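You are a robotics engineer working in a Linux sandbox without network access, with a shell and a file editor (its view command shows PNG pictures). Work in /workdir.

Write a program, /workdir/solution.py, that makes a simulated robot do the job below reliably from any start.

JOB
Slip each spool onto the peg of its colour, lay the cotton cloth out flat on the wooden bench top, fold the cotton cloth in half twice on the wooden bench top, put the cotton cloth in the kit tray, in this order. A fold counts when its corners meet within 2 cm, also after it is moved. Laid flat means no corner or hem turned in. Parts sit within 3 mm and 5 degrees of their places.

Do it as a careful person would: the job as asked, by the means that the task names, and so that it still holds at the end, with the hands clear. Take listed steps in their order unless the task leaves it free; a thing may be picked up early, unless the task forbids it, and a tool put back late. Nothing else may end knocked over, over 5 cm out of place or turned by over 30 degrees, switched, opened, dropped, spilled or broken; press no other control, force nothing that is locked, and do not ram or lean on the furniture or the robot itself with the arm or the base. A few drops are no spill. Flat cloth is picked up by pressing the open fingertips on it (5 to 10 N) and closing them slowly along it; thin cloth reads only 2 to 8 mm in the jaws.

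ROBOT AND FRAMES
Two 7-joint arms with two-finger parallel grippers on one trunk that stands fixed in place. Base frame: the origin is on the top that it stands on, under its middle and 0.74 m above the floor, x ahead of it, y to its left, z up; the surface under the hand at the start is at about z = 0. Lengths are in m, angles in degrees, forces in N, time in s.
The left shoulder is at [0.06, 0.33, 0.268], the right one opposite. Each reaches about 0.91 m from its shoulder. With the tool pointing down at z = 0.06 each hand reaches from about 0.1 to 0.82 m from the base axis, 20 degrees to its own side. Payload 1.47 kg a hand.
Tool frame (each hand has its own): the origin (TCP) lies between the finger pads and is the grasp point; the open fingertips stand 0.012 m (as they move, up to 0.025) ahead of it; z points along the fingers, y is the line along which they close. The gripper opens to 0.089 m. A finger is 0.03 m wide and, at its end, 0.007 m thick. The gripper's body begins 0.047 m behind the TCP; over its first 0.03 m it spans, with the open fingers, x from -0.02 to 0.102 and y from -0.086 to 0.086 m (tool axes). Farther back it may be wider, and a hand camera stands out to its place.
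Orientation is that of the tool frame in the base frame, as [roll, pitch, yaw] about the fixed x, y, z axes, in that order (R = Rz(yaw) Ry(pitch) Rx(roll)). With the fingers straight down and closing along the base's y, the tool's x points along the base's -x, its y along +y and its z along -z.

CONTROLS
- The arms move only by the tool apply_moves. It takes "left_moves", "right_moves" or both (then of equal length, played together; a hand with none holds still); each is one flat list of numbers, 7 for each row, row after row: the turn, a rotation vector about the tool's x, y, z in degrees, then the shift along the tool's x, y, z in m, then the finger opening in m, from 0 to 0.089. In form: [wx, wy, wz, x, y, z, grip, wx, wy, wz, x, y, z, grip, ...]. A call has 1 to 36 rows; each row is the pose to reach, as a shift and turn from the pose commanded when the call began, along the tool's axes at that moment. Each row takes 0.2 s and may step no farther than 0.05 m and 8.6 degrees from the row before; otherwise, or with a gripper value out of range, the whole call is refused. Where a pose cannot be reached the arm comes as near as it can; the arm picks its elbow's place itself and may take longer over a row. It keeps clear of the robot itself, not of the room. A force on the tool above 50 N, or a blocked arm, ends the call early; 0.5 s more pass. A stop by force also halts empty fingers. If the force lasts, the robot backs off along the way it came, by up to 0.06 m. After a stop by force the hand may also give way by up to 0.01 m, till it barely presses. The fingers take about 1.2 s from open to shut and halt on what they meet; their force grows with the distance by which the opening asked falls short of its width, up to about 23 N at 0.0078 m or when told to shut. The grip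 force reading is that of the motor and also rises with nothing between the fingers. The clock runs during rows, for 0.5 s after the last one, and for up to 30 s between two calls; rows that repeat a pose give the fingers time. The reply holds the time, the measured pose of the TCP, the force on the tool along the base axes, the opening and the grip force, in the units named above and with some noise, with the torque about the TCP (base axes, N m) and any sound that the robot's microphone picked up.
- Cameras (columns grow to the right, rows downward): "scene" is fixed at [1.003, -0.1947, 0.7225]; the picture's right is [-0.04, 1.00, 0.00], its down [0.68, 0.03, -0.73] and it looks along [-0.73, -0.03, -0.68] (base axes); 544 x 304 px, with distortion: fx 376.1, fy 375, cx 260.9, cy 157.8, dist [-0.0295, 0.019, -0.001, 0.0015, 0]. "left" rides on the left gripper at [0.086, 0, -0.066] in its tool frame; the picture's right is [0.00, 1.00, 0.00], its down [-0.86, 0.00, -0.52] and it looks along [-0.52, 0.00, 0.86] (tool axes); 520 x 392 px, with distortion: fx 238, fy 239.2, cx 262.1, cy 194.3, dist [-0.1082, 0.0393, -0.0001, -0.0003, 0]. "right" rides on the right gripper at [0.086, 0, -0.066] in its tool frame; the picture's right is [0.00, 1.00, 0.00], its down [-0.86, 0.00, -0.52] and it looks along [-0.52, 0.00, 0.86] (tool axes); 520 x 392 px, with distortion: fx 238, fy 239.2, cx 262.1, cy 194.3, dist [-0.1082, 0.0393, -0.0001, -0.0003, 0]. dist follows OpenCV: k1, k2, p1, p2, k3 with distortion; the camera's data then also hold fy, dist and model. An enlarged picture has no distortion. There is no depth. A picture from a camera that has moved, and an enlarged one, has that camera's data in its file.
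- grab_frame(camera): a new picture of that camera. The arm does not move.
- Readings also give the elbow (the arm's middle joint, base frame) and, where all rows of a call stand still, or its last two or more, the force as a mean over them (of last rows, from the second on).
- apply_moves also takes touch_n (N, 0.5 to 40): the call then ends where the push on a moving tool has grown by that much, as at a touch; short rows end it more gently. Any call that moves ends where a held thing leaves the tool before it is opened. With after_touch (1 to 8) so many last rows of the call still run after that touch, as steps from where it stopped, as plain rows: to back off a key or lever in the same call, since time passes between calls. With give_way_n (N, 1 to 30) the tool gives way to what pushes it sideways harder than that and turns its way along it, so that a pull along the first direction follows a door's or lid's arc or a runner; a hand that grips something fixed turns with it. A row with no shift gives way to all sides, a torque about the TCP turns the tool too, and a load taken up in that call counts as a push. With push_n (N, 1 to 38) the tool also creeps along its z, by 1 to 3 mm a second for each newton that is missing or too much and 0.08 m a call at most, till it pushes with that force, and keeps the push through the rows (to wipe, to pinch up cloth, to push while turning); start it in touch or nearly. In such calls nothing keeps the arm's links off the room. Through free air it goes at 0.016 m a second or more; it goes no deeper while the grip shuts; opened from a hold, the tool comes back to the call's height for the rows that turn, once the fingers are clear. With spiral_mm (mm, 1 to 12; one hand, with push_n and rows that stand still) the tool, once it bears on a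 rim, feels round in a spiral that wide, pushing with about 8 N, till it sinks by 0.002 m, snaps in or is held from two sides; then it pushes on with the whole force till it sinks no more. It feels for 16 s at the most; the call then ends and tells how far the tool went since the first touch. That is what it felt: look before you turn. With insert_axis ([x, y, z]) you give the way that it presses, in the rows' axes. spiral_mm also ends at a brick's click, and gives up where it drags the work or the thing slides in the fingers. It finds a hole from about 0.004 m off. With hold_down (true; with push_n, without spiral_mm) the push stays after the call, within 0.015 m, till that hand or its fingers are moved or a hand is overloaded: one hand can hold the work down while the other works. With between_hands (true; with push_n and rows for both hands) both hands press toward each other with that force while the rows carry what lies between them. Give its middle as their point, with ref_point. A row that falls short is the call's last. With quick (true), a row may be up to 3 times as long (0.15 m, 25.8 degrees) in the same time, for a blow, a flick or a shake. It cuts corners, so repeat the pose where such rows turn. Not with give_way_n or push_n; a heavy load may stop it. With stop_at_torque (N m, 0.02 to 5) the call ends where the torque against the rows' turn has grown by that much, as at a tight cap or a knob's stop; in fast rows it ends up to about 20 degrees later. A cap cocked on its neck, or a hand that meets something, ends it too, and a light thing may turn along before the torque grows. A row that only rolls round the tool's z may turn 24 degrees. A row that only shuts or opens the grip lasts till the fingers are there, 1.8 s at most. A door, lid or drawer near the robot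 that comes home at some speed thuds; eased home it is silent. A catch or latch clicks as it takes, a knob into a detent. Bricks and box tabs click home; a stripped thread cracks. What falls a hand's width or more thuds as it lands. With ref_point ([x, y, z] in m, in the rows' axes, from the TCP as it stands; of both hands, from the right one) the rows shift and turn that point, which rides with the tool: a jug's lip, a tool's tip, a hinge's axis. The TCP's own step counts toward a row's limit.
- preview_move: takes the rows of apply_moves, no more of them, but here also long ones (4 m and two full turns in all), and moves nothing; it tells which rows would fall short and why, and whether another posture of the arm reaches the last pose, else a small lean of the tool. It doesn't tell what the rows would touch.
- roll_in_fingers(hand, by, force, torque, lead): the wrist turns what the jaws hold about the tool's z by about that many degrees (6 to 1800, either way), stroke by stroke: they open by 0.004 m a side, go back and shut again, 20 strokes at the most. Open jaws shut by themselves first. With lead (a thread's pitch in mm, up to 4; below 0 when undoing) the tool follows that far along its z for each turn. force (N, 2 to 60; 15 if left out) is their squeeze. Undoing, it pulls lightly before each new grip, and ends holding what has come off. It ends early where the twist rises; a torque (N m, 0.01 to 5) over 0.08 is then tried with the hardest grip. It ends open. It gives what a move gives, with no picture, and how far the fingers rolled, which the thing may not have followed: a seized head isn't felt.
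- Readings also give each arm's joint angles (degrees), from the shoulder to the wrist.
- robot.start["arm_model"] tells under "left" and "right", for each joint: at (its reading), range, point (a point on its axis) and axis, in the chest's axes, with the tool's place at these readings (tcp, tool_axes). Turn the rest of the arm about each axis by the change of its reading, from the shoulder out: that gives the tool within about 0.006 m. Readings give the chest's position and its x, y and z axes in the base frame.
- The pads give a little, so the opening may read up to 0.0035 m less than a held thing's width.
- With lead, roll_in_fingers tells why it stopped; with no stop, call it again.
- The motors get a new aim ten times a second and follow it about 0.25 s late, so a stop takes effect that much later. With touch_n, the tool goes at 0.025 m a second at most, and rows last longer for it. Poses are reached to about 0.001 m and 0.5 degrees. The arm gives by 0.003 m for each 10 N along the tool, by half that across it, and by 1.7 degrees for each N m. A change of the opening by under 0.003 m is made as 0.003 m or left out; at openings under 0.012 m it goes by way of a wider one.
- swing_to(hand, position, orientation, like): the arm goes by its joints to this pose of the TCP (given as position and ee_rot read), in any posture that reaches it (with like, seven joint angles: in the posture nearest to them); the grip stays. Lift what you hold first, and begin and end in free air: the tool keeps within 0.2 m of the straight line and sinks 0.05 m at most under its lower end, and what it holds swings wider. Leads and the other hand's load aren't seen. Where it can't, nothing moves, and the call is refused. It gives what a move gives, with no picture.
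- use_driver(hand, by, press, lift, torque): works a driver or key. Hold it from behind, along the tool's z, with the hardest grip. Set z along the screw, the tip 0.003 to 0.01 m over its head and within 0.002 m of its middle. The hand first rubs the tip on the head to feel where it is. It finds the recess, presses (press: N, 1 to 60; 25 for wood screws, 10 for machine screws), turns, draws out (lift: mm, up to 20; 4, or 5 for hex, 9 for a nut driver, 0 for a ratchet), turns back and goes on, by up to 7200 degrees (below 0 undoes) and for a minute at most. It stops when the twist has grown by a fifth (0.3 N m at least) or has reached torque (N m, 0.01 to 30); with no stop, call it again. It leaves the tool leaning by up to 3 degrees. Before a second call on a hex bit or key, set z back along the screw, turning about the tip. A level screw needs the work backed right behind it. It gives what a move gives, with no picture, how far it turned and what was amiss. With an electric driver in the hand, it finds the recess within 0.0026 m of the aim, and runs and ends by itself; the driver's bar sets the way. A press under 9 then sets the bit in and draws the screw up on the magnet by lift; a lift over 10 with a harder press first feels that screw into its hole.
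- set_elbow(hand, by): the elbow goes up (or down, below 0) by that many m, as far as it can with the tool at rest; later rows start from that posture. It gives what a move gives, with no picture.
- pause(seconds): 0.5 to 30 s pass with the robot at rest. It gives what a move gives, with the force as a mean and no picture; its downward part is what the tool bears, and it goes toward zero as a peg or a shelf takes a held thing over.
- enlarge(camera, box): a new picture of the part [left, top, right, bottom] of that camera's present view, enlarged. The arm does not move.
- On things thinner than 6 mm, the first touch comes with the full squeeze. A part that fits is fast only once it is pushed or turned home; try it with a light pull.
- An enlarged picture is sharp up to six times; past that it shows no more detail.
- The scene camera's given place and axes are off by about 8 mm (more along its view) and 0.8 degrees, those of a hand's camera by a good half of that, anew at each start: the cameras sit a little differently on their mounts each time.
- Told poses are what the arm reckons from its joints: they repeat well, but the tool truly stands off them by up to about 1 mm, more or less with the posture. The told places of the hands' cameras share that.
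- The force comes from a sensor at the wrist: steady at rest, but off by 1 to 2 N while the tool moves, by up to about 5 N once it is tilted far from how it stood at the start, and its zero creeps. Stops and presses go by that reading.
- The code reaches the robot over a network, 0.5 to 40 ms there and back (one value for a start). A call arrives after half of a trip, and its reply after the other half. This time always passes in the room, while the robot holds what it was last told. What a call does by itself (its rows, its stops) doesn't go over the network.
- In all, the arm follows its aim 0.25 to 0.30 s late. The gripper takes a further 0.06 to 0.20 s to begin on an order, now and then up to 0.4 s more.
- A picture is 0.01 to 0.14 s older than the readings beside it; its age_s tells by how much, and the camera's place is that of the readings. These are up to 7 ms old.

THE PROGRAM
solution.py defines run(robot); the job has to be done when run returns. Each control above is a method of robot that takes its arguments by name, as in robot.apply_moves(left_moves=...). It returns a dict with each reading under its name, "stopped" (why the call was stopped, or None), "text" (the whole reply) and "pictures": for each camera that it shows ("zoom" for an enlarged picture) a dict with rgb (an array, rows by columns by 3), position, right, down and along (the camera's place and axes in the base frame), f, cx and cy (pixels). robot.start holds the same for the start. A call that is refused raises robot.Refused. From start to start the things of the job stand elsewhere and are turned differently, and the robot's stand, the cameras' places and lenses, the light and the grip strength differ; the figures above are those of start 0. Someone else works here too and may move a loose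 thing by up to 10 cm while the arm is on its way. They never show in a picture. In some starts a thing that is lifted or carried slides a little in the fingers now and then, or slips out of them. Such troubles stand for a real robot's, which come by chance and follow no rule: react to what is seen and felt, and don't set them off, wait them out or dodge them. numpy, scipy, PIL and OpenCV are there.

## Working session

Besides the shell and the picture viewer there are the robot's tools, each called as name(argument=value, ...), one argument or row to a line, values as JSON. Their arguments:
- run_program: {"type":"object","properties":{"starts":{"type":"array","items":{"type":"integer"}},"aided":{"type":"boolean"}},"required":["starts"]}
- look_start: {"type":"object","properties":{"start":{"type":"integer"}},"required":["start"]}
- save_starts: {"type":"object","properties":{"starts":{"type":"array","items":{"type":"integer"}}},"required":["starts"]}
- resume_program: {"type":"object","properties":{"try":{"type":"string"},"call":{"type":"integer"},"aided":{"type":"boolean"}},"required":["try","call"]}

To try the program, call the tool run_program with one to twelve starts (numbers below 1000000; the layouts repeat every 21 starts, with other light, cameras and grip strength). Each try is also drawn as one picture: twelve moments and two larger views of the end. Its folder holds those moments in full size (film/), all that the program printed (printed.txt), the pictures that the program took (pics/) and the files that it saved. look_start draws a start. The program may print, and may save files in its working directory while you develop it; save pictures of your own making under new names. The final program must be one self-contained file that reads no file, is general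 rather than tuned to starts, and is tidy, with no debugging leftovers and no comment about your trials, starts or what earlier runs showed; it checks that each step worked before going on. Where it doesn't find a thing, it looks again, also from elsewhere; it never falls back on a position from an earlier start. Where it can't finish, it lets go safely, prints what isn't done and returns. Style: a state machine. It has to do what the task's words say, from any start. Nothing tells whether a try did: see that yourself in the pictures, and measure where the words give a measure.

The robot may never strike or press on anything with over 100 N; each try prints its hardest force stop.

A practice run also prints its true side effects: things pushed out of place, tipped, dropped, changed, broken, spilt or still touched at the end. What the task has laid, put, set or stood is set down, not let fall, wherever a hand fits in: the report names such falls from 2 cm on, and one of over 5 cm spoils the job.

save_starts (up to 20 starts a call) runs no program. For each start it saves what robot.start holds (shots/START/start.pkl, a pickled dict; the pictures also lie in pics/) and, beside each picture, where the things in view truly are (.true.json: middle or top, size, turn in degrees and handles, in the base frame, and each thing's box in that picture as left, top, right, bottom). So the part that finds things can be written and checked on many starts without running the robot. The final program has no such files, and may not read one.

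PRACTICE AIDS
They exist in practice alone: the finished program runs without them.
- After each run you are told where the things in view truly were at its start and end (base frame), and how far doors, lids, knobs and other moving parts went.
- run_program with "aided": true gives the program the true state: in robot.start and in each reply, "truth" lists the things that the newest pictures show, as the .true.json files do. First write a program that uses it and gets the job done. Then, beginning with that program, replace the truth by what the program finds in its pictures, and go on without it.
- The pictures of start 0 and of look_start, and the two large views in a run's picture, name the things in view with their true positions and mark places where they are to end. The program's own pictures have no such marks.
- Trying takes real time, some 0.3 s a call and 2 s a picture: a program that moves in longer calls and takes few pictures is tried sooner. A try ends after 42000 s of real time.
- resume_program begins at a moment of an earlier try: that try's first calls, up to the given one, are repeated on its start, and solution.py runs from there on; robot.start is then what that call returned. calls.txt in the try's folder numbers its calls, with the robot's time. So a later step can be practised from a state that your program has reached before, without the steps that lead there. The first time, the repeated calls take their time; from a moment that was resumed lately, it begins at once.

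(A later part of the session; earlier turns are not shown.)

```bash
cd /workdir; cat src/b_sight.py src/c_kit.py
```

```text
# ---------------------------------------------------------------- pictures

class View:
    """A picture with the place of its camera. Its colours are scaled so that the bench's wood is (1, 1, 1).

    `fix` is the mounting error of the camera: a shift and a rotation vector in the frame of the tool.
    """

    def __init__(self, picture, tool, wood, fix=np.zeros(6)):
        self.picture, self.tool, self.wood = picture, tool, wood
        self.rgb = ((picture['rgb'] + 4.0) / wood).astype(np.float32)
        turn = tool @ Rotation.from_rotvec(fix[3:]).as_matrix() @ tool.T
        self.position = np.array(picture['position']) + tool @ fix[:3]
        self.axes = turn @ np.array([picture['right'], picture['down'], picture['along']], float).T
        self.matrix = np.array([[picture['f'], 0, picture['cx']], [0, picture.get('fy', picture['f']), picture['cy']], [0, 0, 1.0]])
        self.lens = np.array(picture.get('dist', np.zeros(5)), float)

    def placed(self, position, axes):
        other = copy.copy(self)
        other.position, other.axes = position, axes
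        return other

    def refixed(self, fix):
        plain = np.array([self.picture[k] for k in ('right', 'down', 'along')], float).T
        return self.placed(self.picture['position'] + self.tool @ fix[:3],
                           self.tool @ Rotation.from_rotvec(fix[3:]).as_matrix() @ self.tool.T @ plain)

    def project(self, points):
        seen = (np.asarray(points, float) - self.position) @ self.axes
        flat = seen[..., :2] / np.maximum(seen[..., 2:], 1e-3)
        x, y = np.moveaxis(np.clip(flat, -2, 2), -1, 0)
        k1, k2, p1, p2, k3 = self.lens
        r2 = x * x + y * y
        gain = 1 + r2 * (k1 + r2 * (k2 + r2 * k3))
        bent = np.stack([x * gain + 2 * p1 * x * y + p2 * (r2 + 2 * x * x), y * gain + p1 * (r2 + 2 * y * y) + 2 * p2 * x * y], -1)
        return bent * self.matrix.diagonal()[:2] + self.matrix[:2, 2]

    def ground(self, pixels):
        flat = cv2.undistortPoints(np.asarray(pixels, float).reshape(-1, 1, 2), self.matrix, self.lens)[:, 0]
        rays = np.c_[flat, np.ones(len(flat))] @ self.axes.T
        return self.position[:2] - rays[:, :2] * self.position[2] / np.minimum(rays[:, 2:], -1e-3)

    def middle(self):
        return self.ground([self.matrix[0, 2], 0.7 * self.matrix[1, 2]])[0]

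    def sample(self, places, z):
        """The colours at these places (rows by columns by 2) and heights, and which of them are in the picture."""
        pixels = self.project(np.dstack([places, np.broadcast_to(z, places.shape[:2])])).astype(np.float32)
        inside = np.all((pixels > 2) & (pixels < np.array(self.rgb.shape[1::-1]) - 3), axis=-1)
        rgb = cv2.remap(self.rgb, pixels[..., 0], pixels[..., 1], cv2.INTER_CUBIC)
        return np.where(inside[..., None], np.maximum(rgb, 0.02), np.float32(1)), inside


class Chart:
    """A raster over the bench: columns run along `heading`, rows along the direction 90 degrees to its left."""

    def __init__(self, centre, half, step, heading=0.0):
        self.centre, self.step = np.array(centre[:2], float), step
        self.axes = np.array([towards(heading), towards(heading + 90)])
        self.middle = np.round(np.broadcast_to(half, 2) / step)
        columns, rows = np.meshgrid(*(np.arange(2 * m + 1) for m in self.middle))
        self.points = self.place(np.stack([columns, rows], -1))

    def place(self, pixels):
        return self.centre + (np.asarray(pixels) - self.middle) * self.step @ self.axes

    def pixel(self, points):
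        return (np.asarray(points) - self.centre) @ self.axes.T / self.step + self.middle

    def read(self, image, points):
        return ndimage.map_coordinates(image.astype(np.float32), np.moveaxis(self.pixel(points), -1, 0)[::-1], order=1)

    def ring_mean(self, image, inner, outer):
        span = np.arange(-int(outer / self.step), int(outer / self.step) + 1) * self.step
        radius = np.hypot(span, span[:, None])
        ring = (radius >= inner) & (radius <= outer)
        return cv2.filter2D(image.astype(np.float32), -1, ring / ring.sum())

    def peaks(self, score, least, apart):
        best = (score > least) & (score == ndimage.maximum_filter(score, 2 * int(apart / self.step) + 1))
        found = []
        for point in self.points[best][np.argsort(-score[best])]:
            if all(dist(point, other) > apart for other in found):
                found.append(point)
        return found


def blur(image, sigma):
    return cv2.GaussianBlur(image.astype(np.float32), (0, 0), sigma)


def disc(radius):
    return cv2.getStructuringElement(cv2.MORPH_ELLIPSE, (2 * int(radius) + 1,) * 2)


def tint(rgb):
    return np.log(rgb[..., ::2] / rgb[..., 1:2])


def off_tint(rgb, wanted):
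    return np.linalg.norm(tint(rgb) - wanted, axis=-1)


def is_wood(rgb):
    return (off_tint(rgb, (0, 0)) < 0.17) & (rgb[..., 1] > 0.4)


def wood_colour(rgb):
    """The colour of the wood in a raw picture, or None if there is too little of it."""
    red, green, blue = np.moveaxis(blur(rgb, 1.5), -1, 0)
    wood = (red > 1.12 * blue) & (red > 1.02 * green) & (red < 1.5 * green) & (blue > 0.5 * red) & (red > 70) & (red < 250)
    return np.median(rgb[wood], axis=0) + 4.0 if wood.mean() > 0.2 else None


def wood_grain(chart, view):
    """The fine pattern of the wood as seen on the bench's plane, and where there is wood."""
    rgb, inside = view.sample(chart.points, 0.0)
    wood = cv2.erode((inside & is_wood(blur(rgb, 1))).astype(np.uint8), disc(2)).astype(np.float32)
    light = np.log(rgb[..., 1:].mean(-1))
    grain = (blur(light, 0.8) - blur(light * wood, 4) / (blur(wood, 4) + 1e-6)) * wood
    return np.clip(grain, -0.04, 0.04), wood > 0


def match_grain(chart, first, second, reach, size=14):
    """Patches of wood seen in both pictures: their places in each, and how firmly the grain pins them down."""
    (a, in_a), (b, in_b) = first, second
    both = cv2.blur((in_a & in_b).astype(np.float32), (2 * size + 1,) * 2)
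    edge, found = size + reach, []
    for row, column in itertools.product(*(range(edge, length - edge, size) for length in a.shape)):
        if both[row, column] < 0.9:
            continue
        patch = a[row - size:row + size + 1, column - size:column + size + 1]
        score = cv2.matchTemplate(b[row - edge:row + edge + 1, column - edge:column + edge + 1], patch, cv2.TM_CCOEFF_NORMED)
        i, j = np.unravel_index(score.argmax(), score.shape)
        if score[i, j] < 0.55 or not (0 < i < 2 * reach and 0 < j < 2 * reach):
            continue
        s = score[i - 1:i + 2, j - 1:j + 2].astype(float)
        cross = (s[2, 2] + s[0, 0] - s[2, 0] - s[0, 2]) / 4
        peak = -np.array([[s[1, 0] + s[1, 2] - 2 * s[1, 1], cross], [cross, s[0, 1] + s[2, 1] - 2 * s[1, 1]]])
        if np.linalg.eigvalsh(peak)[0] > 0.005:
            shift = np.linalg.solve(peak, [(s[1, 2] - s[1, 0]) / 2, (s[2, 1] - s[0, 1]) / 2]) + [j - reach, i - reach]
            found.append(([*chart.place([column, row]), 0], [*chart.place([column, row] + shift), 0],
                          np.linalg.cholesky(peak / (1.05 - s[1, 1])) / chart.step))
    return found


def calibrate(views, chart, bare):
    """The mounting error that makes the bare wood look the same in all views of a hand camera, or None."""
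    fix = np.zeros(6)
    for reach in (12, 6, 3):
        now = [view.refixed(fix) for view in views]
        grains = [(grain, wood & bare) for grain, wood in (wood_grain(chart, view) for view in now)]
        pairs = []
        for i, j in itertools.combinations(range(len(views)), 2):
            found = match_grain(chart, grains[i], grains[j], reach)
            if found:
                here, there, firm = map(np.array, zip(*found))
                pairs.append((i, j, now[i].project(here), now[j].project(there), firm))
        if not pairs:
            return None

        def misfit(guess):
            seen = [view.refixed(guess) for view in views]
            apart = [np.einsum('ni,nij->nj', seen[i].ground(a) - seen[j].ground(b), firm).ravel() for i, j, a, b, firm in pairs]
            return np.concatenate(apart + [guess / 0.04])

        for scale in (0.2 * reach, 0.05 * reach):
            fix = optimize.least_squares(misfit, fix, loss='cauchy', f_scale=scale, x_scale=0.01, ftol=1e-5).x
    return fix if np.sum(np.abs(misfit(fix)).reshape(-1, 2).max(1) < 0.4) > 60 else None


def bench_edges(views, chart):
    """The front and the right edge of the bench: beyond them, the wood of the floor shifts from view to view."""
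    alike, power = 0.0, 0.0
    for (a, in_a), (b, in_b) in itertools.combinations([wood_grain(chart, view) for view in views], 2):
        alike, power = alike + a * b, power + (a * a + b * b) / 2 * (in_a & in_b)
    vote = np.where(power > 0, blur(alike, 2) / (blur(power, 2) + 1e-9) - 0.4, -0.02)
    front, right = vote.shape[1] - 1, 0
    for _ in range(2):
        front = np.cumsum(vote[right:].sum(0)).argmax()
        right = len(vote) - 1 - np.cumsum(vote[::-1, :front].sum(1)).argmax()
    return chart.place([front, right]) + [-0.011, 0.015]


class Eyes:
    """The two hand cameras and the fixed one."""
    WOOD = np.array([205.0, 171.0, 140.0])

    def __init__(self, rig):
        self.rig = rig
        self.fix = {hand: np.zeros(6) for hand in HANDS}
        self.wood, self.mount = {}, {}

    def _view(self, hand, picture):
        wood = wood_colour(picture['rgb'])
        if wood is not None:
            self.wood[hand] = wood
        return View(picture, self.rig.axes(hand), self.wood.get(hand, self.WOOD), self.fix[hand])

    def scene(self):
        picture = self.rig.call('grab_frame', camera='scene')['pictures']['scene']
        wood = wood_colour(picture['rgb'])
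        return View(picture, np.eye(3), self.WOOD if wood is None else wood)

    def wide(self, hand):
        view = self._view(hand, self.rig.call('grab_frame', camera=hand)['pictures'][hand])
        plain = view.refixed(np.zeros(6))
        self.mount[hand] = plain.placed(view.tool.T @ (plain.position - self.rig.position(hand)), view.tool.T @ plain.axes)
        return view

    def close(self, hand, centre, half, heights=(0.0,)):
        """An enlarged picture of what lies within `half` of this place."""
        mount, tool = self.mount[hand], self.rig.axes(hand)
        camera = mount.placed(self.rig.position(hand) + tool @ mount.position, tool @ mount.axes)
        pixels = camera.project([[*(centre[:2] + half * towards(a)), z] for a in range(0, 360, 30) for z in heights])
        frame = np.array(mount.rgb.shape[1::-1])
        size = frame * np.clip((np.ptp(pixels, axis=0) / frame).max(), 0.17, 1.0)
        corner = np.clip((pixels.min(0) + pixels.max(0) - size) / 2, 0, frame - size)
        if size[0] > 0.85 * frame[0]:
            return self.wide(hand)
        box = [int(v) for v in (*corner, *(corner + size))]
        return self._view(hand, self.rig.call('enlarge', camera=hand, box=box)['pictures']['zoom'])


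# ---------------------------------------------------------------- finding the tray and the spools

COLOURS = {'purple': (0.11, 0.72), 'green': (-0.62, -0.12), 'yellow': (0.01, -0.61), 'red': (0.62, 0.08)}
CREAM = (-0.1, 0.02)
TRAY_FLOOR, SPOOL_TOP = 0.006, 0.048
PEG_PITCH = 0.06


def fit_circle(chart, inner, centre, radius, slack):
    """The middle of a circle of about this radius within which `inner` is high."""
    rays = np.array([towards(a) for a in range(0, 360, 6)])
    for reach in (slack, slack / 2):
        radii = radius + np.linspace(-reach, reach, 41)
        fall = -np.gradient(chart.read(inner, centre + rays[:, None] * radii[:, None]), axis=1)
        edge, terms = radii[fall.argmax(1)], np.c_[rays, np.ones(len(rays))]
        weight = sharp = np.clip(fall.max(1), 1e-6, np.median(fall.max(1)) + 1e-6)
        for _ in range(8):
            fit = np.linalg.lstsq(terms * weight[:, None], edge * weight, rcond=None)[0]
            weight = sharp / np.hypot(1, (terms @ fit - edge) / 0.0003)
        centre, radius = centre + fit[:2], fit[2]
    return centre


def find_spools(view, centre, half, z=SPOOL_TOP):
    """Upright spools with their top at this height: an even cream ring round a dark hole."""
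    chart = Chart(centre, half, float(np.clip(half / 200, 0.0004, 0.0012)))
    rgb, inside = view.sample(chart.points, z)
    light = np.log(blur(rgb, 0.7).min(-1))
    ring = chart.ring_mean(light, 0.0075, 0.0135)
    rough = np.sqrt(np.maximum(chart.ring_mean(light ** 2, 0.0075, 0.0135) - ring ** 2, 0))
    cream = (off_tint(chart.ring_mean(rgb, 0.0075, 0.0135), CREAM) < 0.15) & (chart.ring_mean(inside, 0, 0.0135) > 0.99)
    score = np.minimum(ring - chart.ring_mean(light, 0, 0.004), 0.9) - 3 * rough
    return [fit_circle(chart, -blur(np.exp(light), 1), point, 0.005, 0.0025) for point in chart.peaks(score * cream, 0.15, 0.02)]


def find_discs(view, centre, half):
    """The coloured discs at the feet of empty pegs, as (place, colour)."""
    chart = Chart(centre, half, float(np.clip(half / 150, 0.0005, 0.0015)))
    rgb = blur(view.sample(chart.points, TRAY_FLOOR + 0.001)[0], 1)
    found = []
    for colour, wanted in COLOURS.items():
        match = off_tint(rgb, wanted) < 0.3
        score = chart.ring_mean(match, 0, 0.018) - chart.ring_mean(match, 0.024, 0.03)
        for point in chart.peaks(score, 0.72, 0.03):
            found.append((fit_circle(chart, tint(rgb) @ unit(wanted), point, 0.021, 0.004), colour))
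    return found


def twine_colour(view, spot):
    """The colour on the side of an upright spool that faces the camera, or None."""
    facing = bearing(view.position[:2] - spot)
    around = np.array([[spot + 0.014 * towards(facing + a) for a in range(-50, 51, 5)]] * 12)
    rgb = view.sample(around, np.linspace(TRAY_FLOOR + 0.006, SPOOL_TOP - 0.01, 12)[:, None])[0]
    shares = {colour: np.mean(off_tint(rgb, wanted) < 0.33) for colour, wanted in COLOURS.items()}
    colour = max(shares, key=shares.get)
    return colour if shares[colour] > 0.3 else None


class Tray:
    """The kit tray, placed by its row of pegs. `across` points from the pegs to the large compartment."""

    def __init__(self, pegs, colours, across):
        self.pegs, self.colours = dict(zip(colours, pegs)), colours
        self.along = unit(pegs[-1] - pegs[0])
        self.across = perp(self.along) * np.sign(perp(self.along) @ across)
        self.row = np.mean(pegs, axis=0)
        self.centre = self.row + 0.1275 * self.across
        self.bay = self.row + 0.159 * self.across
        self.filled, self.loose = [], []

    def distance(self, points):
        """How far these points are outside the tray."""
        local = np.abs((np.asarray(points) - self.centre) @ np.array([self.along, self.across]).T)
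        return np.linalg.norm(np.maximum(local - [0.131, 0.161], 0), axis=-1)

    def holds(self, points):
        """Whether all of these points are in the large compartment."""
        return np.abs((points - self.bay) @ np.array([self.along, self.across]).T).max() < 0.13

    def balls(self):
        """The rim and the spools on their pegs, as rows of place and radius."""
        corners = self.centre + np.array([[1, 1], [-1, 1], [-1, -1], [1, -1]]) * [0.128, 0.158] @ [self.along, self.across]
        rim = np.vstack([np.linspace(a, b, 30, endpoint=False) for a, b in zip(corners, np.roll(corners, 1, axis=0))])
        return np.array([[*point, 0.014, 0.008] for point in rim] + [[*peg, 0.036, 0.02] for peg in self.pegs.values()])


def find_tray(view, centre, half, before=None):
    """The tray with its filled pegs and loose spools, or None. `before` tells the colours of pegs that are covered."""
    spools = find_spools(view, centre, half)
    marks = [(point, colour) for point, colour in find_discs(view, centre, half) if all(dist(point, s) > 0.012 for s in spools)]
    marks += [(point, None) for point in spools if before]
    best, most = None, 2.5
    for ((a, _), (b, _)), (i, j) in itertools.product(itertools.permutations(marks, 2), itertools.combinations(range(4), 2)):
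        if abs(dist(a, b) - (j - i) * PEG_PITCH) > 0.01:
            continue
        slots = a + np.outer(np.arange(4) - i, (b - a) / (j - i))
        hits = {k: mark for k, slot in enumerate(slots) for mark in marks if dist(mark[0], slot) < 0.007}
        colours = before.colours if before else [colour for _, colour in hits.values()]
        if len(set(colours)) < 4 or any(colour not in (None, colours[k]) for k, (_, colour) in hits.items()):
            continue
        step, first = np.polyfit(list(hits), [point for point, _ in hits.values()], 1)
        pegs = first + np.outer(np.arange(4) - 1.5, unit(step) * PEG_PITCH) + 1.5 * step
        loose = [s for s in spools if np.linalg.norm(pegs - s, axis=1).min() > 0.007]
        if before:
            side = perp(step) * np.sign(perp(before.along) @ before.across)
            worth = len(hits) - dist(pegs, list(before.pegs.values()))
        else:
            side, worth = sum((s - first for s in loose), np.zeros(2)), len(hits) * bool(loose)
        if worth > most:
            best, most = Tray(pegs, colours, side), worth
            best.filled, best.loose = [colours[k] for k, (_, colour) in hits.items() if colour is None], loose
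    return best
```

```bash
cd /workdir; cat src/d_outline.py src/e_bench.py src/f_spools.py
```

```text
# ---------------------------------------------------------------- finding the cloth

BLUE = (-0.35, 0.62)
SIZE = 0.355

Corner = collections.namedtuple('Corner', 'place index inward onward clean')
Corner.__doc__ = """A point of the outline, with the directions of the outline before and after it, both leading away from it."""


def fit_line(points):
    """A point and a direction; strays count little."""
    line = cv2.fitLine((points * 1000).astype(np.float32), cv2.DIST_FAIR, 1.0, 0.01, 0.01).ravel().astype(float)
    return line[2:] / 1000, line[:2] * np.sign(line[:2] @ (points[-1] - points[0]) + 1e-12)


def crossing(first, second):
    (a, u), (b, v) = first, second
    return a + u * ((b - a) @ perp(v)) / (u @ perp(v))


def cloth_mask(chart, view):
    """Where blue cloth and its white stripes are, and where the picture shows nothing of the bench."""
    rgb, inside = view.sample(chart.points, 0.003)
    rgb = blur(rgb, 0.6)
    red, blue = np.moveaxis(tint(rgb), -1, 0)
    dyed = cv2.morphologyEx(((blue - red > 0.68) & (red < -0.15) & (blue > 0.35)).astype(np.uint8), cv2.MORPH_OPEN, disc(1))
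    black = cv2.morphologyEx(((rgb[..., 2] < 0.45) & (dyed == 0)).astype(np.uint8), cv2.MORPH_OPEN, disc(0.004 / chart.step))
    near = cv2.dilate(dyed, disc(0.014 / chart.step)) > 0
    mask = near & (blue - red > 0.3) & (red < -0.08) & (blue > 0.1) & (black == 0)
    return rgb, cv2.morphologyEx(mask.astype(np.uint8), cv2.MORPH_OPEN, disc(1)), ~inside | (black > 0)


class Cloth:
    """The cloth as seen from above: its outline (anticlockwise, a point each millimetre) and the run of its stripes."""

    def __init__(self, view, centre, half):
        self.view, self.chart = view, Chart(centre, half, max(0.001, half / 350))
        rgb, mask, hidden = cloth_mask(self.chart, view)
        contours = cv2.findContours(mask, cv2.RETR_EXTERNAL, cv2.CHAIN_APPROX_NONE)[0]
        contour = max(contours, key=cv2.contourArea, default=np.zeros((1, 1, 2), np.int32))
        self.area = cv2.contourArea(contour) * self.chart.step ** 2
        if self.area < 0.001:
            raise Trouble('the cloth is not in view')
        self.mask = cv2.drawContours(np.zeros_like(mask), [contour], -1, 1, -1)
        self.centre = self.chart.points[self.mask > 0].mean(0)
        line = ndimage.gaussian_filter1d(self.chart.place(contour[::-1, 0]), 1.2, axis=0, mode='wrap')
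        run = np.r_[0, np.cumsum(np.linalg.norm(np.diff(line, axis=0), axis=1))]
        self.outline = np.array([np.interp(np.arange(0, run[-1], 0.001), run, axis) for axis in line.T]).T
        hidden = cv2.dilate(np.pad(hidden[1:-1, 1:-1], 1, constant_values=True).astype(np.uint8), disc(4))
        self.cut = self.chart.read(hidden, self.outline) > 0
        self.white = blur(np.log(rgb[..., 0] / rgb[..., 2]), 0.8)
        down, right = np.gradient(self.white)
        core = cv2.erode(self.mask, disc(0.0055 / self.chart.step))
        self.flow = np.array([down ** 2 - right ** 2, -2 * down * right, down ** 2 + right ** 2]) * core

    def along(self, first, last):
        return self.outline[np.arange(first, last, np.sign(last - first)) % len(self.outline)]

    def stripes(self, centre, radius):
        """The direction of the stripes near this place, and how well they agree on it (0 to 1)."""
        near = cv2.circle(np.zeros_like(self.mask), np.round(self.chart.pixel(centre)).astype(int), int(radius / self.chart.step), 1, -1)
        flow = self.flow[:, near > 0].sum(1)
        return towards(bearing(flow) / 2), np.hypot(*flow[:2]) / (flow[2] + 1e-9)

    def corners(self):
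        """The points where the outline turns. A clean one is square, with straight edges and stripes along one of them."""
        before, after = (np.roll(self.outline, k, axis=0) - self.outline for k in (20, -20))
        angle = np.degrees(np.arctan2(after[:, 0] * before[:, 1] - after[:, 1] * before[:, 0], np.sum(after * before, axis=1))) % 360
        found = []
        for i in np.flatnonzero((angle < 140) & (angle == ndimage.minimum_filter1d(angle, 31, mode='wrap'))):
            if self.cut[np.arange(i - 25, i + 25) % len(self.cut)].any():
                continue
            arms = [self.along(i + 5 * way, i + 42 * way) for way in (-1, 1)]
            lines = [fit_line(arm) for arm in arms]
            (_, inward), (_, onward) = lines
            crooked = max(np.std((arm - point) @ perp(way)) for arm, (point, way) in zip(arms, lines))
            run, even = self.stripes(self.outline[i] + 0.022 * (inward + onward), 0.02)
            askew = min(abs(run @ inward), abs(run @ onward))
            clean = even * np.exp(-(inward @ onward / 0.35) ** 2 - (crooked / 0.002) ** 2 - (askew / 0.35) ** 2)
            place = crossing(*lines) if clean > 0.4 else self.outline[i]
            found.append(Corner(place, i, inward, onward, float(clean)))
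        return found

    def hems(self):
        """Pairs of corners that may end one hem, as (worth, first, second). Stripes meet a hem squarely or run along it."""
        count = len(self.outline)
        tangent = np.roll(self.outline, -5, axis=0) - np.roll(self.outline, 5, axis=0)
        doubled = 2 * np.arctan2(tangent[:, 1], tangent[:, 0])
        flow = [self.chart.read(blur(part, 0.005 / self.chart.step), self.outline) for part in self.flow]
        square = -(flow[0] * np.cos(doubled) + flow[1] * np.sin(doubled)) / (flow[2] + 1e-9)
        found, whole = [], SIZE * 1000
        for a, b in itertools.permutations(self.corners(), 2):
            arc = np.arange(a.index, a.index + (b.index - a.index) % count) % count
            if dist(a.place, b.place) > 0.11:
                across = np.sum(square[arc]) / whole
                length = 0.6 * np.exp(-((len(arc) - whole) / 30) ** 2) - 0.6 * max(len(arc) - 380, 0) / 100
                found.append((a.clean + b.clean + max(1.3 * across, -across) + length, a, b))
        return found

    def frame(self):
        """The four straight edges nearest to the outline: their crossings (anticlockwise), and how far the outline falls short of each."""
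        box = cv2.boxPoints(cv2.minAreaRect((self.outline * 1000).astype(np.float32))) / 1000
        nearest = sorted(np.linalg.norm(self.outline - corner, axis=1).argmin() for corner in box)
        lines = []
        for first, last in zip(nearest, nearest[1:] + [nearest[0] + len(self.outline)]):
            if last - first < 40:
                return None
            lines.append(fit_line(self.along(first + 10, last - 10)))
        if any(abs(lines[k - 1][1] @ lines[k][1]) > 0.5 for k in range(4)):
            return None
        corners = np.array([crossing(lines[k - 1], lines[k]) for k in range(4)])
        return corners, np.array([np.linalg.norm(self.outline - corner, axis=1).min() for corner in corners])

    def rectangle(self, short, long, fault, droop=0.0):
        """The corners (anticlockwise), if the outline keeps within `fault` of a rectangle whose sides lie in these ranges.

        An end that droops may make the sides look shorter.
        """
        frame = self.frame()
        if frame is None or self.cut.any():
            return None
        corners, gaps = frame
        sides = np.roll(corners, 1, axis=0) - corners
        lengths = np.sort(np.linalg.norm(sides, axis=1))
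        fits = short[0] - droop <= lengths[0] and lengths[1] <= short[1] and long[0] - droop <= lengths[2] and lengths[3] <= long[1]
        astray = np.min([np.abs((self.outline - corner) @ perp(unit(side))) for corner, side in zip(corners, sides)], axis=0)
        return corners if fits and max(gaps.max(), astray.max()) <= fault else None


def hanging_depth(view, left, right):
    """How far down the cloth hangs between these two fingertips."""
    places, step = np.linspace(left[:2], right[:2], 100), 0.003
    heights = np.arange(left[2], 0.0, -step)
    red, green, blue = np.moveaxis(blur(view.sample(np.broadcast_to(places, (len(heights), *places.shape)), heights[:, None])[0] * view.wood, 1), -1, 0)
    dyed = cv2.morphologyEx(((blue > 1.12 * red) & (blue > 1.06 * green)).astype(np.uint8), cv2.MORPH_CLOSE, disc(7))
    return step * np.median(dyed.sum(0))


# ---------------------------------------------------------------- the workplace

class Workplace:
    """The bench, the tray and the cloth as last seen, and the ways to look at them."""
    SURVEY = [(0.45, 0.4, 0.28, -70, 0), (0.45, 0.28, 0.4, 0, 12), (0.48, 0.18, 0.28, 70, 0), (0.5, 0.16, 0.17, 40, 0)]

    def __init__(self, rig):
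        self.rig, self.eyes = rig, Eyes(rig)
        self.tray = self.cloth_at = None

    def tour(self, poses, aside=0.0):
        """Pictures from both hands at each of these mirrored poses."""
        views = {hand: [] for hand in HANDS}
        for x, y, z, turn, lean in poses:
            if self.rig.reach({h: dict(p=[x + aside, (y + aside) * SIDE[h], z], yaw=180 + turn * SIDE[h], lean=(lean, 0), grip=OPEN, ease=True)
                               for h in HANDS}):
                for hand in HANDS:
                    views[hand].append(self.eyes.wide(hand))
        return views

    def survey(self, aside):
        """Finds the tray, the cloth and the edges of the bench, and how the hand cameras sit on their mounts."""
        views = self.tour(self.SURVEY, aside)
        self.tray = self._any_tray(views['left'] + views['right'])
        for hand in HANDS:
            chart = Chart([0.42, 0.3 * SIDE[hand]], [0.3, 0.55], 0.002)
            fix = calibrate(views[hand], chart, self.tray.distance(chart.points) > 0.03)
            if fix is None:
                raise Trouble(f'the {hand} camera sees too little bare wood')
            self.eyes.fix[hand] = fix
            views[hand] = [view.refixed(fix) for view in views[hand]]
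        self.rig.front, self.rig.right_edge = bench_edges(views['right'], Chart([0.5, -0.5], [0.25, 0.5], 0.002))
        self.cloth_at = self._any_cloth(views['right'] + views['left'])

    def _any_tray(self, views):
        """The tray from these views, or else from a better look at where they show its coloured discs."""
        def better():
            discs = [point for view in views for point, _ in find_discs(view, view.middle(), 0.35)]
            for turn in (0, 35, -35) if discs else ():
                yield self.look(np.median(discs, axis=0), 0.3, turn=turn)

        for view in itertools.chain(sorted(views, key=lambda view: -view.position[2])[:4], better()):
            tray = find_tray(view, view.middle(), 0.35, self.tray)
            if tray:
                return tray
        raise Trouble('the tray is not in view')

    def _any_cloth(self, views):
        seen = []
        for view in views:
            with contextlib.suppress(Trouble):
                seen.append(Cloth(view, view.middle(), 0.5))
        if not seen:
            raise Trouble('the cloth is not in view')
        return max(seen, key=lambda cloth: cloth.area).centre

    def feel_front(self):
        """Finds the front edge of the bench exactly, by touching it lightly with shut fingers."""
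        rig = self.rig
        above = dict(tip=[rig.front + 0.04, -0.3, 0.06], yaw=180, lean=(6, 0), grip=0.0)
        down = {'right': at_height(above, -0.015, step=0.006)}
        if not self.alone('right', above, down):
            raise Trouble('the front edge is out of reach')
        rig.go(down, touch_n=4)
        touched = rig.move({'right': dict(by=[-0.05, 0, 0], step=0.004)}, touch_n=3)
        x, _, z = rig.position('right')
        rig.go({'right': [dict(by=[0.02, 0, 0]), dict(z=0.1)]})
        felt = x - z * np.tan(np.radians(6)) - 0.0185
        if not touched or abs(felt - rig.front) > 0.012:
            rig.front = (rig.front + felt) / 2
            raise Trouble('the front edge is not where it was seen')
        rig.front = felt

    def room(self, points):
        """How far these points are from the tray, the robot's feet and the right edge of the bench."""
        posts = [np.linalg.norm(points - post, axis=-1) - 0.075 for post in [arm.base for arm in self.rig.arm.values()] + [(0, 0)]]
        return np.min([points[..., 1] - self.rig.right_edge, self.tray.distance(points), *posts], axis=0)

    def lanes(self, depth, half, wanted=-0.06):
        """Values of y at which the bench is free for `half` to each side and for `depth` from its front edge, the best first."""
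        lane = Chart([self.rig.front - depth / 2, 0], [depth / 2, half], 0.01).points
        rooms = {y: self.room(lane + [0, y]).min() for y in np.arange(-0.6, 0.1, 0.015)}
        free = [y for y, room in rooms.items() if room > 0.004]
        if not free:
            raise Trouble('there is no room for the cloth on the bench')
        return sorted(free, key=lambda y: abs(y - wanted) + 2 * max(0.035 - rooms[y], 0))

    def strain(self, hand, point, near, far):
        """How far this point is outside the ring in which the hand works easily."""
        radius = dist(point, self.rig.arm[hand].base)
        return max(near - radius, 0) + max(radius - far, 0)

    def parked(self, hand, azimuth=5):
        heading = SIDE[hand] * azimuth
        return dict(p=[*(self.rig.arm[hand].base + 0.42 * towards(heading)), 0.27], yaw=heading + 180, grip=OPEN)

    def alone(self, hand, way, *stages):
        """Takes one hand to this waypoint and parks the other clear of it and of the stages after it. Returns whether it did."""
        return any(self.rig.reach({hand: way, OTHER[hand]: self.parked(OTHER[hand], azimuth)}, *stages) for azimuth in (5, 30, 55))

    def look(self, centre, half, heading=None, turn=0, hand=None, grip=OPEN):
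        """A picture from above of what lies within `half` of this place, square to `heading` if that is given."""
        hands = [hand] if hand else HANDS if centre[1] > 0.05 else HANDS[::-1]
        height = np.clip(half / 0.46, 0.25, 0.53)
        for hand, shift in itertools.product(hands, (0, 0.04, -0.04, 0.08, -0.08, 0.12, -0.12, 0.16, -0.16, 0.2, -0.2, 0.25, -0.25)):
            yaw = self.rig.arm[hand].azimuth(centre) + 180 + turn
            if heading is not None:
                yaw += (heading - yaw + 45) % 90 - 45
            lean = (np.degrees(np.arctan2(shift, height)) - 17) * towards(yaw)
            tcp = [*(centre - shift * towards(yaw)), height] - tool_axes(yaw, *lean) @ self.eyes.mount[hand].position
            if self.alone(hand, dict(p=tcp, yaw=yaw, lean=lean, grip=grip)):
                return self.eyes.close(hand, centre, half)
        raise Trouble('no place to look from')

    def see_tray(self, hand=None, grip=OPEN):
        for half, turn in ((0.2, 0), (0.3, 35), (0.3, -35)):
            view = self.look(self.tray.centre, half, turn=turn, hand=hand, grip=grip)
            tray = find_tray(view, self.tray.centre, half + 0.05, self.tray)
            if tray:
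                self.tray = tray
                return view
        raise Trouble('the tray is not in view')

    def mind_tray(self):
        """Keeps the hands clear of the tray and its spools, wherever the parked left hand now sees them."""
        view = self.eyes.wide('left')
        self.tray = find_tray(view, self.tray.centre, 0.3, self.tray) or self.tray
        self.rig.things = np.vstack([Rig.POLE, self.tray.balls()])

    def see_cloth(self, half=0.25, heading=None):
        """The cloth from above; where a part of it is out of sight, from elsewhere too."""
        seen = []
        for turn in (0, 0, 40, -40):
            try:
                seen.append(Cloth(self.look(self.cloth_at, half, heading, turn), self.cloth_at, half + 0.1))
            except Trouble:
                self.cloth_at, heading = self._any_cloth(sum(self.tour(self.SURVEY[:3]).values(), [])), None
                continue
            self.cloth_at, half, heading = seen[-1].centre, min(half + 0.06, 0.3), None
            if not seen[-1].cut.any():
                return seen[-1]
        if not seen:
            raise Trouble('the cloth is not in view')
        return max(seen, key=lambda cloth: cloth.area)


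# ---------------------------------------------------------------- putting spools on pegs

class Spools:
    """Heights here are those of the middle of the finger pads."""
    LOOK, CARRY, OVER_PEG, HOLD = 0.135, 0.104, 0.09, 0.04
    SEATED = 0.06
    JAWS = 0.056
    TILTS = range(0, 33, 4)

    def __init__(self, rig, place):
        self.rig, self.place, self.eyes = rig, place, place.eyes
        self.hand = min(HANDS, key=lambda h: dist(rig.arm[h].base, place.tray.centre))

    def way(self, spot, z, tilt, **more):
        """The pads over this spot, with the fingers tilted towards the arm's base."""
        azimuth = self.rig.arm[self.hand].azimuth(spot)
        lean = -tilt * towards(azimuth)
        return dict(p=[*spot, z] - 0.012 * tool_axes(azimuth + 180, *lean)[:, 2], yaw=azimuth + 180, lean=lean, **more)

    def height(self):
        return self.rig.position(self.hand)[2] + 0.012 * self.rig.axes(self.hand)[2, 2]

    def tilt_for(self, *spots):
        """The least tilt with which the hand can go down at each of these spots in turn."""
        for tilt in self.TILTS:
            if self.rig.can({self.hand: [self.way(spot, z, tilt) for spot in spots for z in (self.CARRY, self.HOLD, self.CARRY + 0.01)]}):
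                return tilt
        raise Trouble('a spool or its peg is out of reach')

    def holds(self):
        return self.rig.grip[self.hand] < 0.01 and 0.026 < self.rig.width(self.hand) < 0.04

    def mount(self, spot):
        """Takes the spool that stands at about this spot to the peg of its colour."""
        rig, hand = self.rig, self.hand
        if not any(self.place.alone(hand, self.way(spot, self.LOOK, tilt, grip=self.JAWS)) for tilt in self.TILTS):
            raise Trouble('a spool is out of reach')
        view = self.eyes.close(hand, spot, 0.035, (TRAY_FLOOR, SPOOL_TOP))
        spot = min(find_spools(view, spot, 0.035), key=lambda seen: dist(seen, spot), default=None)
        colour = None if spot is None else twine_colour(view, spot)
        if colour is None:
            raise Trouble('the spool is not where it was')
        tilt = self.tilt_for(spot, self.place.tray.pegs[colour])
        rig.go({hand: [self.way(spot, self.CARRY, tilt), self.way(spot, 0.068, tilt, step=0.02)]})
        rig.go({hand: self.way(spot, self.HOLD, tilt, step=0.005)}, touch_n=7)
        rig.move({hand: dict(grip=0.0)})
        try:
            self.deliver(colour, tilt)
        except Trouble:
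            self.put_down(tilt)
            raise
        rig.move({hand: dict(grip=0.045)})
        rig.go({hand: dict(z=self.CARRY + 0.012)})

    def deliver(self, colour, tilt):
        rig, hand = self.rig, self.hand
        for _ in range(3):
            if not self.holds():
                raise Trouble('no spool in the fingers')
            peg = self.place.tray.pegs[colour]
            rig.go({hand: [dict(z=max(rig.position(hand)[2], self.CARRY + 0.012)), self.way(peg, self.CARRY, tilt)]})
            view = self.eyes.close(hand, peg, 0.04, (TRAY_FLOOR,))
            found = [seen for seen, own in find_discs(view, peg, 0.05) if own == colour]
            if not found:
                self.place.see_tray(hand, grip=0.0)
            elif self.slip_on(found[0], tilt):
                return
        raise Trouble('the spool does not go onto its peg')

    def slip_on(self, peg, tilt):
        rig, hand = self.rig, self.hand
        rig.go({hand: [self.way(peg, self.CARRY - 0.004, tilt), dict(rows=2)]})
        for force in (3, 9):
            if self.height() > self.SEATED:
                rig.move({hand: dict(z=0.05, step=0.004)}, touch_n=force)
        if self.height() > self.SEATED and self.holds():
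            rig.move({hand: dict(rows=4)}, push_n=8, spiral_mm=5, insert_axis=(-rig.axes(hand)[2]).tolist())
        if self.HOLD + 0.004 < self.height() < 0.079:
            rig.move({hand: dict(z=0.05, step=0.004)}, touch_n=6)
        return self.holds() and self.height() < self.SEATED

    def put_down(self, tilt):
        """Stands a spool that is still in the fingers on a free part of the tray's floor."""
        rig, hand, tray = self.rig, self.hand, self.place.tray
        if self.holds():
            spots = [tray.bay + 0.07 * (i * tray.along + j * tray.across) for i, j in itertools.product((-1, 0, 1), repeat=2)]
            spots.sort(key=lambda spot: -min([dist(spot, other) for other in tray.loose], default=0))
            for spot in spots:
                ways = [dict(z=max(rig.position(hand)[2], self.CARRY + 0.012)), self.way(spot, self.CARRY, tilt)]
                if rig.can({hand: ways}, {hand: dict(z=0.045)}):
                    rig.move({hand: ways})
                    break
            rig.move({hand: dict(z=0.045, step=0.005)}, touch_n=3)
        rig.move({hand: dict(grip=self.JAWS)})
```

```bash
cd /workdir; cat src/g_cloth.py
```

```text
# ---------------------------------------------------------------- laying the cloth flat

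def abreast(middle, heading, span, z, yaws, **more):
    """Waypoints for both hands, `span` apart along `heading` (from right to left); yaws count from that heading."""
    return {h: dict(p=[*(middle + SIDE[h] * towards(heading) * span / 2), z], yaw=heading + yaws[h], **more) for h in HANDS}


def in_turn(*steps):
    return {hand: [step[hand] for step in steps] for hand in steps[0]}


def both(*ways):
    return {hand: list(ways) for hand in HANDS}


class Fingers:
    """Pinching cloth up from the bench, sliding it along under pressed fingertips, and letting go of it."""
    JAWS = 0.05
    ONE_LAYER = 0.0014

    def __init__(self, rig, place):
        self.rig, self.place = rig, place

    def grips(self, hand, spot, closing, jaws=JAWS):
        """The ways to stand the open fingers on this spot, closing along this heading, each with its cost."""
        found, azimuth = [], self.rig.arm[hand].azimuth(spot)
        for yaw, lean in itertools.product((closing + 90, closing - 90), (0, 12, -12, 24, -24)):
            way = dict(tip=[*(spot + 0.008 * np.sign(lean) * towards(yaw)), 0.008], yaw=yaw, lean=lean * towards(yaw), grip=jaws)
            pose = self.rig.pose_at(hand, way)
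            if self.rig.posture(hand, pose) is not None:
                found.append((abs(lean) / 12 + abs(wrap(yaw - azimuth - 180)) / 200, way))
        return sorted(found, key=lambda grip: grip[0])

    def stances(self, grips):
        """The safe ways to use one of these grips for each hand at once, the cheapest for each set of yaws."""
        found = {}
        for picks in sorted(itertools.product(*grips.values()), key=lambda picks: sum(cost for cost, _ in picks)):
            ways = {hand: way for hand, (_, way) in zip(grips, picks)}
            yaws = tuple(way['yaw'] for way in ways.values())
            state = yaws not in found and self.rig.stance(self.hover(ways))
            if state and self.rig.can(self.descent(ways), state=state):
                found[yaws] = ways
        return list(found.values())

    @staticmethod
    def hover(ways):
        return {hand: at_height(way, 0.075, ease=True) for hand, way in ways.items()}

    @staticmethod
    def descent(ways):
        return {hand: [at_height(way, way['tip'][2] + 0.014), way] for hand, way in ways.items()}

    def pinch(self, ways, deeper):
        """From above these waypoints, pinches the cloth up. A hand that stays empty tries again, shifted by `deeper`."""
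        rig = self.rig
        for _ in range(3):
            rig.go(self.descent(ways))
            rig.move({h: [dict(rows=5), dict(grip=0.0)] for h in ways}, push_n=7)
            if any(rig.width(h) > 0.018 for h in ways):
                rig.move({h: [dict(rows=2, grip=rig.width(h) * (rig.width(h) > 0.018)), dict(grip=0.0)] for h in ways}, push_n=7)
            rig.move({h: dict(by=[0, 0, 0.014], grip=0.0, rows=2) for h in ways})
            ways = {h: dict(way, tip=np.add(way['tip'], [*deeper[h], 0]), grip=way['grip'] + 0.006)
                    for h, way in ways.items() if rig.width(h) < self.ONE_LAYER}
            if not ways:
                return
            rig.move({h: [dict(grip=way['grip']), at_height(way, 0.03)] for h, way in ways.items()})
        raise Trouble('the fingers did not get hold of the cloth')

    def carry(self, ways):
        self.rig.go(ways)
        if any(map(self.rig.empty, ways)):
            raise Trouble('the cloth slipped out of the fingers')

    def slide(self, ways, paths):
        """Presses the fingertips on the cloth at these waypoints and takes it along the paths. Returns whether they could."""
        rig, hover = self.rig, self.hover(ways)
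        paths = {hand: [dict(rows=5), *path, dict(rows=2)] for hand, path in paths.items()}
        off = {hand: [dict(by=[0, 0, 0.02]), dict(z=0.11, ease=True)] for hand in ways}
        stages = self.descent(ways), paths, off
        if not (rig.reach(hover, *stages) if len(ways) == 2 else self.place.alone(*hover.popitem(), *stages)):
            return False
        rig.go(stages[0])
        rig.go(paths, push_n=5)
        rig.go(off)
        return True

    def let_go(self, home):
        """Lowers whatever cloth is still held onto the bench, opens the fingers and lifts the hands off."""
        rig = self.rig
        shut = [hand for hand in HANDS if rig.grip[hand] < 0.004]

        def attempt(*choices, **options):
            for ways in choices:
                with contextlib.suppress(Trouble):
                    return rig.move({hand: ways for hand in shut}, **options)

        if shut:
            middle = np.mean([rig.position(hand) for hand in shut], axis=0)
            if middle[2] > 0.12:
                attempt(*([dict(by=[*(share * (home - middle[:2])), 0], ease=True), dict(z=0.08, ease=True)] for share in (1, 0.5, 0)))
            attempt(dict(z=0.036, step=0.005, ease=True), touch_n=5)
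            rig.open(shut, 0.02)
            for hand in shut:
                with contextlib.suppress(Trouble):
                    rig.move({hand: dict(by=-0.04 * rig.axes(hand)[:, 2])})
        rig.rise(HANDS, 0.12)


class Spreading:
    """Hangs the cloth from the corners of a hem and draws it onto the bench till that hem is past the front edge.

    Let go there, the hem falls open by its own weight; then the cloth is slid back onto the bench.
    """
    TAUT = 0.327
    BEYOND = 0.027
    DEPTH = SIZE + 0.014

    def __init__(self, rig, place, fingers):
        self.rig, self.place, self.fingers = rig, place, fingers
        self.laid = self.drawn = False

    def lanes(self):
        return self.place.lanes(self.DEPTH, SIZE / 2)

    def home(self):
        return np.array([self.rig.front - self.DEPTH / 2, self.lanes()[0]])

    @staticmethod
    def spot(corner, first):
        """Where to pinch the first or second corner of a hem, and the heading from there out over the hem."""
        bisector, turn = bearing(corner.inward + corner.onward), 45 if first else -45
        inset = 0.014 if corner.clean > 0.4 else 0.022
        return corner.place + inset * towards(bisector - turn) + (Fingers.JAWS / 2 + 0.005) * towards(bisector + turn), bisector + turn + 180

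    def spread(self, cloth, skip):
        """Lays the cloth by one of its likeliest hems; if both hands cannot get at any, draws one corner nearer."""
        def worth(hem):
            forward, sideward = perp(unit(hem[1].place - hem[2].place))
            return hem[0] + 0.3 * self.laid * (abs(sideward) - max(forward, 0))

        hems = [hem for hem in cloth.hems() if max(hem[1].place[0], hem[2].place[0]) < self.rig.front + 0.003]
        hems.sort(key=worth, reverse=True)
        wide = [hem for hem in hems if dist(hem[1].place, hem[2].place) > 0.18 and (self.drawn or self.laid or worth(hem) > worth(hems[0]) - 0.7)]
        if any(self.lay_by(*share) for hem in wide[skip:6] for share in self.shares(*hem[1:])):
            return
        home, pulls = self.home(), []
        if hems:
            ends = self.shares(*hems[0][1:])[0][1]
            for hand in sorted(HANDS, key=lambda h: -self.awkward(h, ends[h][0].place)):
                pulls.append((*ends[hand], home + [-0.02, 0.14 * SIDE[hand]]))
        pulls += [(corner, True, home) for corner in sorted(cloth.corners(), key=lambda corner: -corner.clean)]
        pulls.sort(key=lambda pull: unit(pull[2] - pull[0].place) @ unit(pull[0].place - cloth.centre) < -0.1)
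        if not any(self.draw(*pull) for pull in pulls):
            raise Trouble('no corner of the cloth is in reach')

    def awkward(self, hand, place):
        return self.place.strain(hand, place, 0.26, 0.6) + self.place.strain(OTHER[hand], place, 0.28, np.inf)

    @staticmethod
    def shares(a, b):
        """The ways to share out the corners of a hem between the hands, each with the heading that the hem then faces."""
        leftwards = unit(b.place - a.place)[1]
        return ([(0, dict(left=(b, False), right=(a, True)))] * int(leftwards > -0.35)
                + [(180, dict(left=(a, True), right=(b, False)))] * int(leftwards < 0.35))

    def lay_by(self, facing, ends):
        """Lays the cloth by these two corners. Returns whether the hands could get at them."""
        rig, fingers = self.rig, self.fingers
        spots = {hand: self.spot(*ends[hand]) for hand in HANDS}
        span = np.clip(dist(spots['left'][0], spots['right'][0]), 0.19, 0.29)
        stances = fingers.stances({hand: fingers.grips(hand, *spots[hand]) for hand in HANDS})
        stretch = {'left': dict(by=[0, 0.345 - span, 0], ease=True)}
        off = both(dict(grip=0.03, rows=3), dict(by=[0.012, 0, 0.035], step=0.015), dict(z=0.11, ease=True))
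        for lane, ways in itertools.product(self.lanes()[:7:3], stances):
            yaws = {h: ways[h]['yaw'] + facing - spots[h][1] - 90 for h in HANDS}
            middle = np.array([rig.front - 0.27, lane + (span - self.TAUT) / 2])
            hang = in_turn({h: dict(z=0.1, grip=0.0, ease=True) for h in HANDS}, abreast(middle, 90, span, 0.375, yaws, ease=True))
            if rig.reach(fingers.hover(ways), fingers.descent(ways), hang, stretch, self.lay_path(lane, yaws, self.TAUT, self.BEYOND), off):
                break
        else:
            return False
        fingers.pinch(ways, {h: 0.005 * unit(corner.inward + corner.onward) for h, (corner, _) in ends.items()})
        fingers.carry(hang)
        for force in (1.2, 2.5):
            if span < 0.3:
                rig.move({'left': dict(by=[0, 0.345 - span, 0], ease=True)}, touch_n=force)
                span = dist(rig.position('left'), rig.position('right'))
        depth = hanging_depth(self.place.eyes.scene(), *(rig.position(h) + fingertips(rig.pose(h)) for h in HANDS))
        paths = [self.lay_path(lane, yaws, span - 0.003, self.BEYOND if depth > 0.18 else -0.05, lean) for lean in (22, 10)]
        fingers.carry(next((path for path in paths if rig.can(path, off)), paths[0]))
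        rig.move(off)
        self.place.cloth_at, self.laid, self.drawn = np.array([rig.front - 0.15, lane]), True, False
        return True

    def lay_path(self, lane, yaws, span, beyond, lean=22):
        """From the hang down onto the bench, till the fingertips are this far beyond its front edge."""
        def at(x, z, lean, **more):
            return abreast(np.array([x, lane]), 90, span, z, yaws, lean=(lean, 0), ease=True, **more)

        end = self.rig.front + beyond - 0.009
        start = max(end - 0.345, 0.285)
        return in_turn(at(start, 0.365, 0, step=0.025), at(start, 0.365, 0, rows=6), at(start + 0.02, 0.335, 0, step=0.02),
                       at(start + 0.07, 0.305, 0, step=0.025), at(end - 0.03, 0.075, lean, step=0.035), at(end, 0.032, lean, step=0.015))

    def draw(self, corner, first, target):
        """Draws a corner towards the target with one hand."""
        rig, fingers = self.rig, self.fingers
        inward = unit(corner.inward + corner.onward)
        spots = [self.spot(corner, first), self.spot(corner, not first), (corner.place + 0.03 * inward, bearing(inward) + 90)]
        t = unit(target - corner.place)
        end = corner.place + t * np.clip(0.6 * dist(target, corner.place), 0.1, 0.28)
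        turn = np.clip(wrap(bearing(t) - bearing(-inward)), -50, 50)
        options = [(cost + 0.5 * rank, hand, way) for rank, spot in enumerate(spots) for hand in HANDS for cost, way in fingers.grips(hand, *spot)]
        for (_, hand, way), share in itertools.product(sorted(options, key=lambda option: option[0]), (1, 0)):
            yaw = way['yaw'] + share * turn
            path = {hand: [dict(z=0.07, grip=0.0, step=0.02, ease=True),
                           dict(p=[*(end - 0.04 * t), 0.07], yaw=yaw, lean=(0, 0), step=0.025, ease=True),
                           dict(p=[*end, 0.031], step=0.02, ease=True)]}
            if self.place.alone(hand, fingers.hover({hand: way})[hand], fingers.descent({hand: way}), path):
                fingers.pinch({hand: way}, {hand: 0.005 * inward})
                rig.go(path)
                rig.move({hand: [dict(grip=0.025, rows=2), dict(z=0.11, ease=True)]})
                self.place.cloth_at, self.laid, self.drawn = (self.place.cloth_at + end) / 2, False, True
                return True
        return False

    def hauls(self, cloth):
        """How far each of the rear corners has to go back for the whole cloth to fit on the bench."""
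        ahead = np.array([cloth.outline[np.argmax(cloth.outline @ [-1, SIDE[h]]), 0] for h in HANDS]) - self.rig.front + self.DEPTH
        return dict(zip(HANDS, ahead if np.ptp(ahead) < 0.04 else [ahead.mean()] * 2))

    def haul(self, cloth):
        """Slides a cloth that hangs over the front edge back onto the bench, by its rear corners."""
        rig, chart, shifts = self.rig, cloth.chart, self.hauls(cloth)
        extra = max(0.015 - min(shifts.values()), 0)
        for inset, turn in itertools.product((0.025, 0.045), (0, 60, -60)):
            inner = chart.points[cv2.erode(cloth.mask, disc(inset / chart.step)) > 0]
            ways, paths = {}, {}
            for h in HANDS if len(inner) else ():
                spot, by = inner[np.argmax(inner @ [-1, SIDE[h]])], [-shifts[h] - extra, 0.002 * SIDE[h]]
                yaw = rig.arm[h].azimuth(spot) + 180 + SIDE[h] * turn
                leans = [rig.arm[h].ease(np.array([*place, 0.03, yaw, 0, 0, 0]), 21)[4:6] for place in (spot, spot + by)]
                ways[h] = dict(tip=[*spot, 0.008], yaw=yaw, lean=max(leans, key=np.linalg.norm), grip=0.012)
                paths[h] = [dict(by=[*by, 0], step=0.008)]
            if ways and any(self.fingers.slide({h: ways[h] for h in hands}, {h: paths[h] for h in hands})
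                            for hands in [HANDS] + [[h] for h in HANDS] * (inset > 0.03 and turn < 0)):
                self.place.cloth_at = self.place.cloth_at - [sum(shifts.values()) / 4, 0]
                return
        raise Trouble('the rear of the cloth is out of reach')
```

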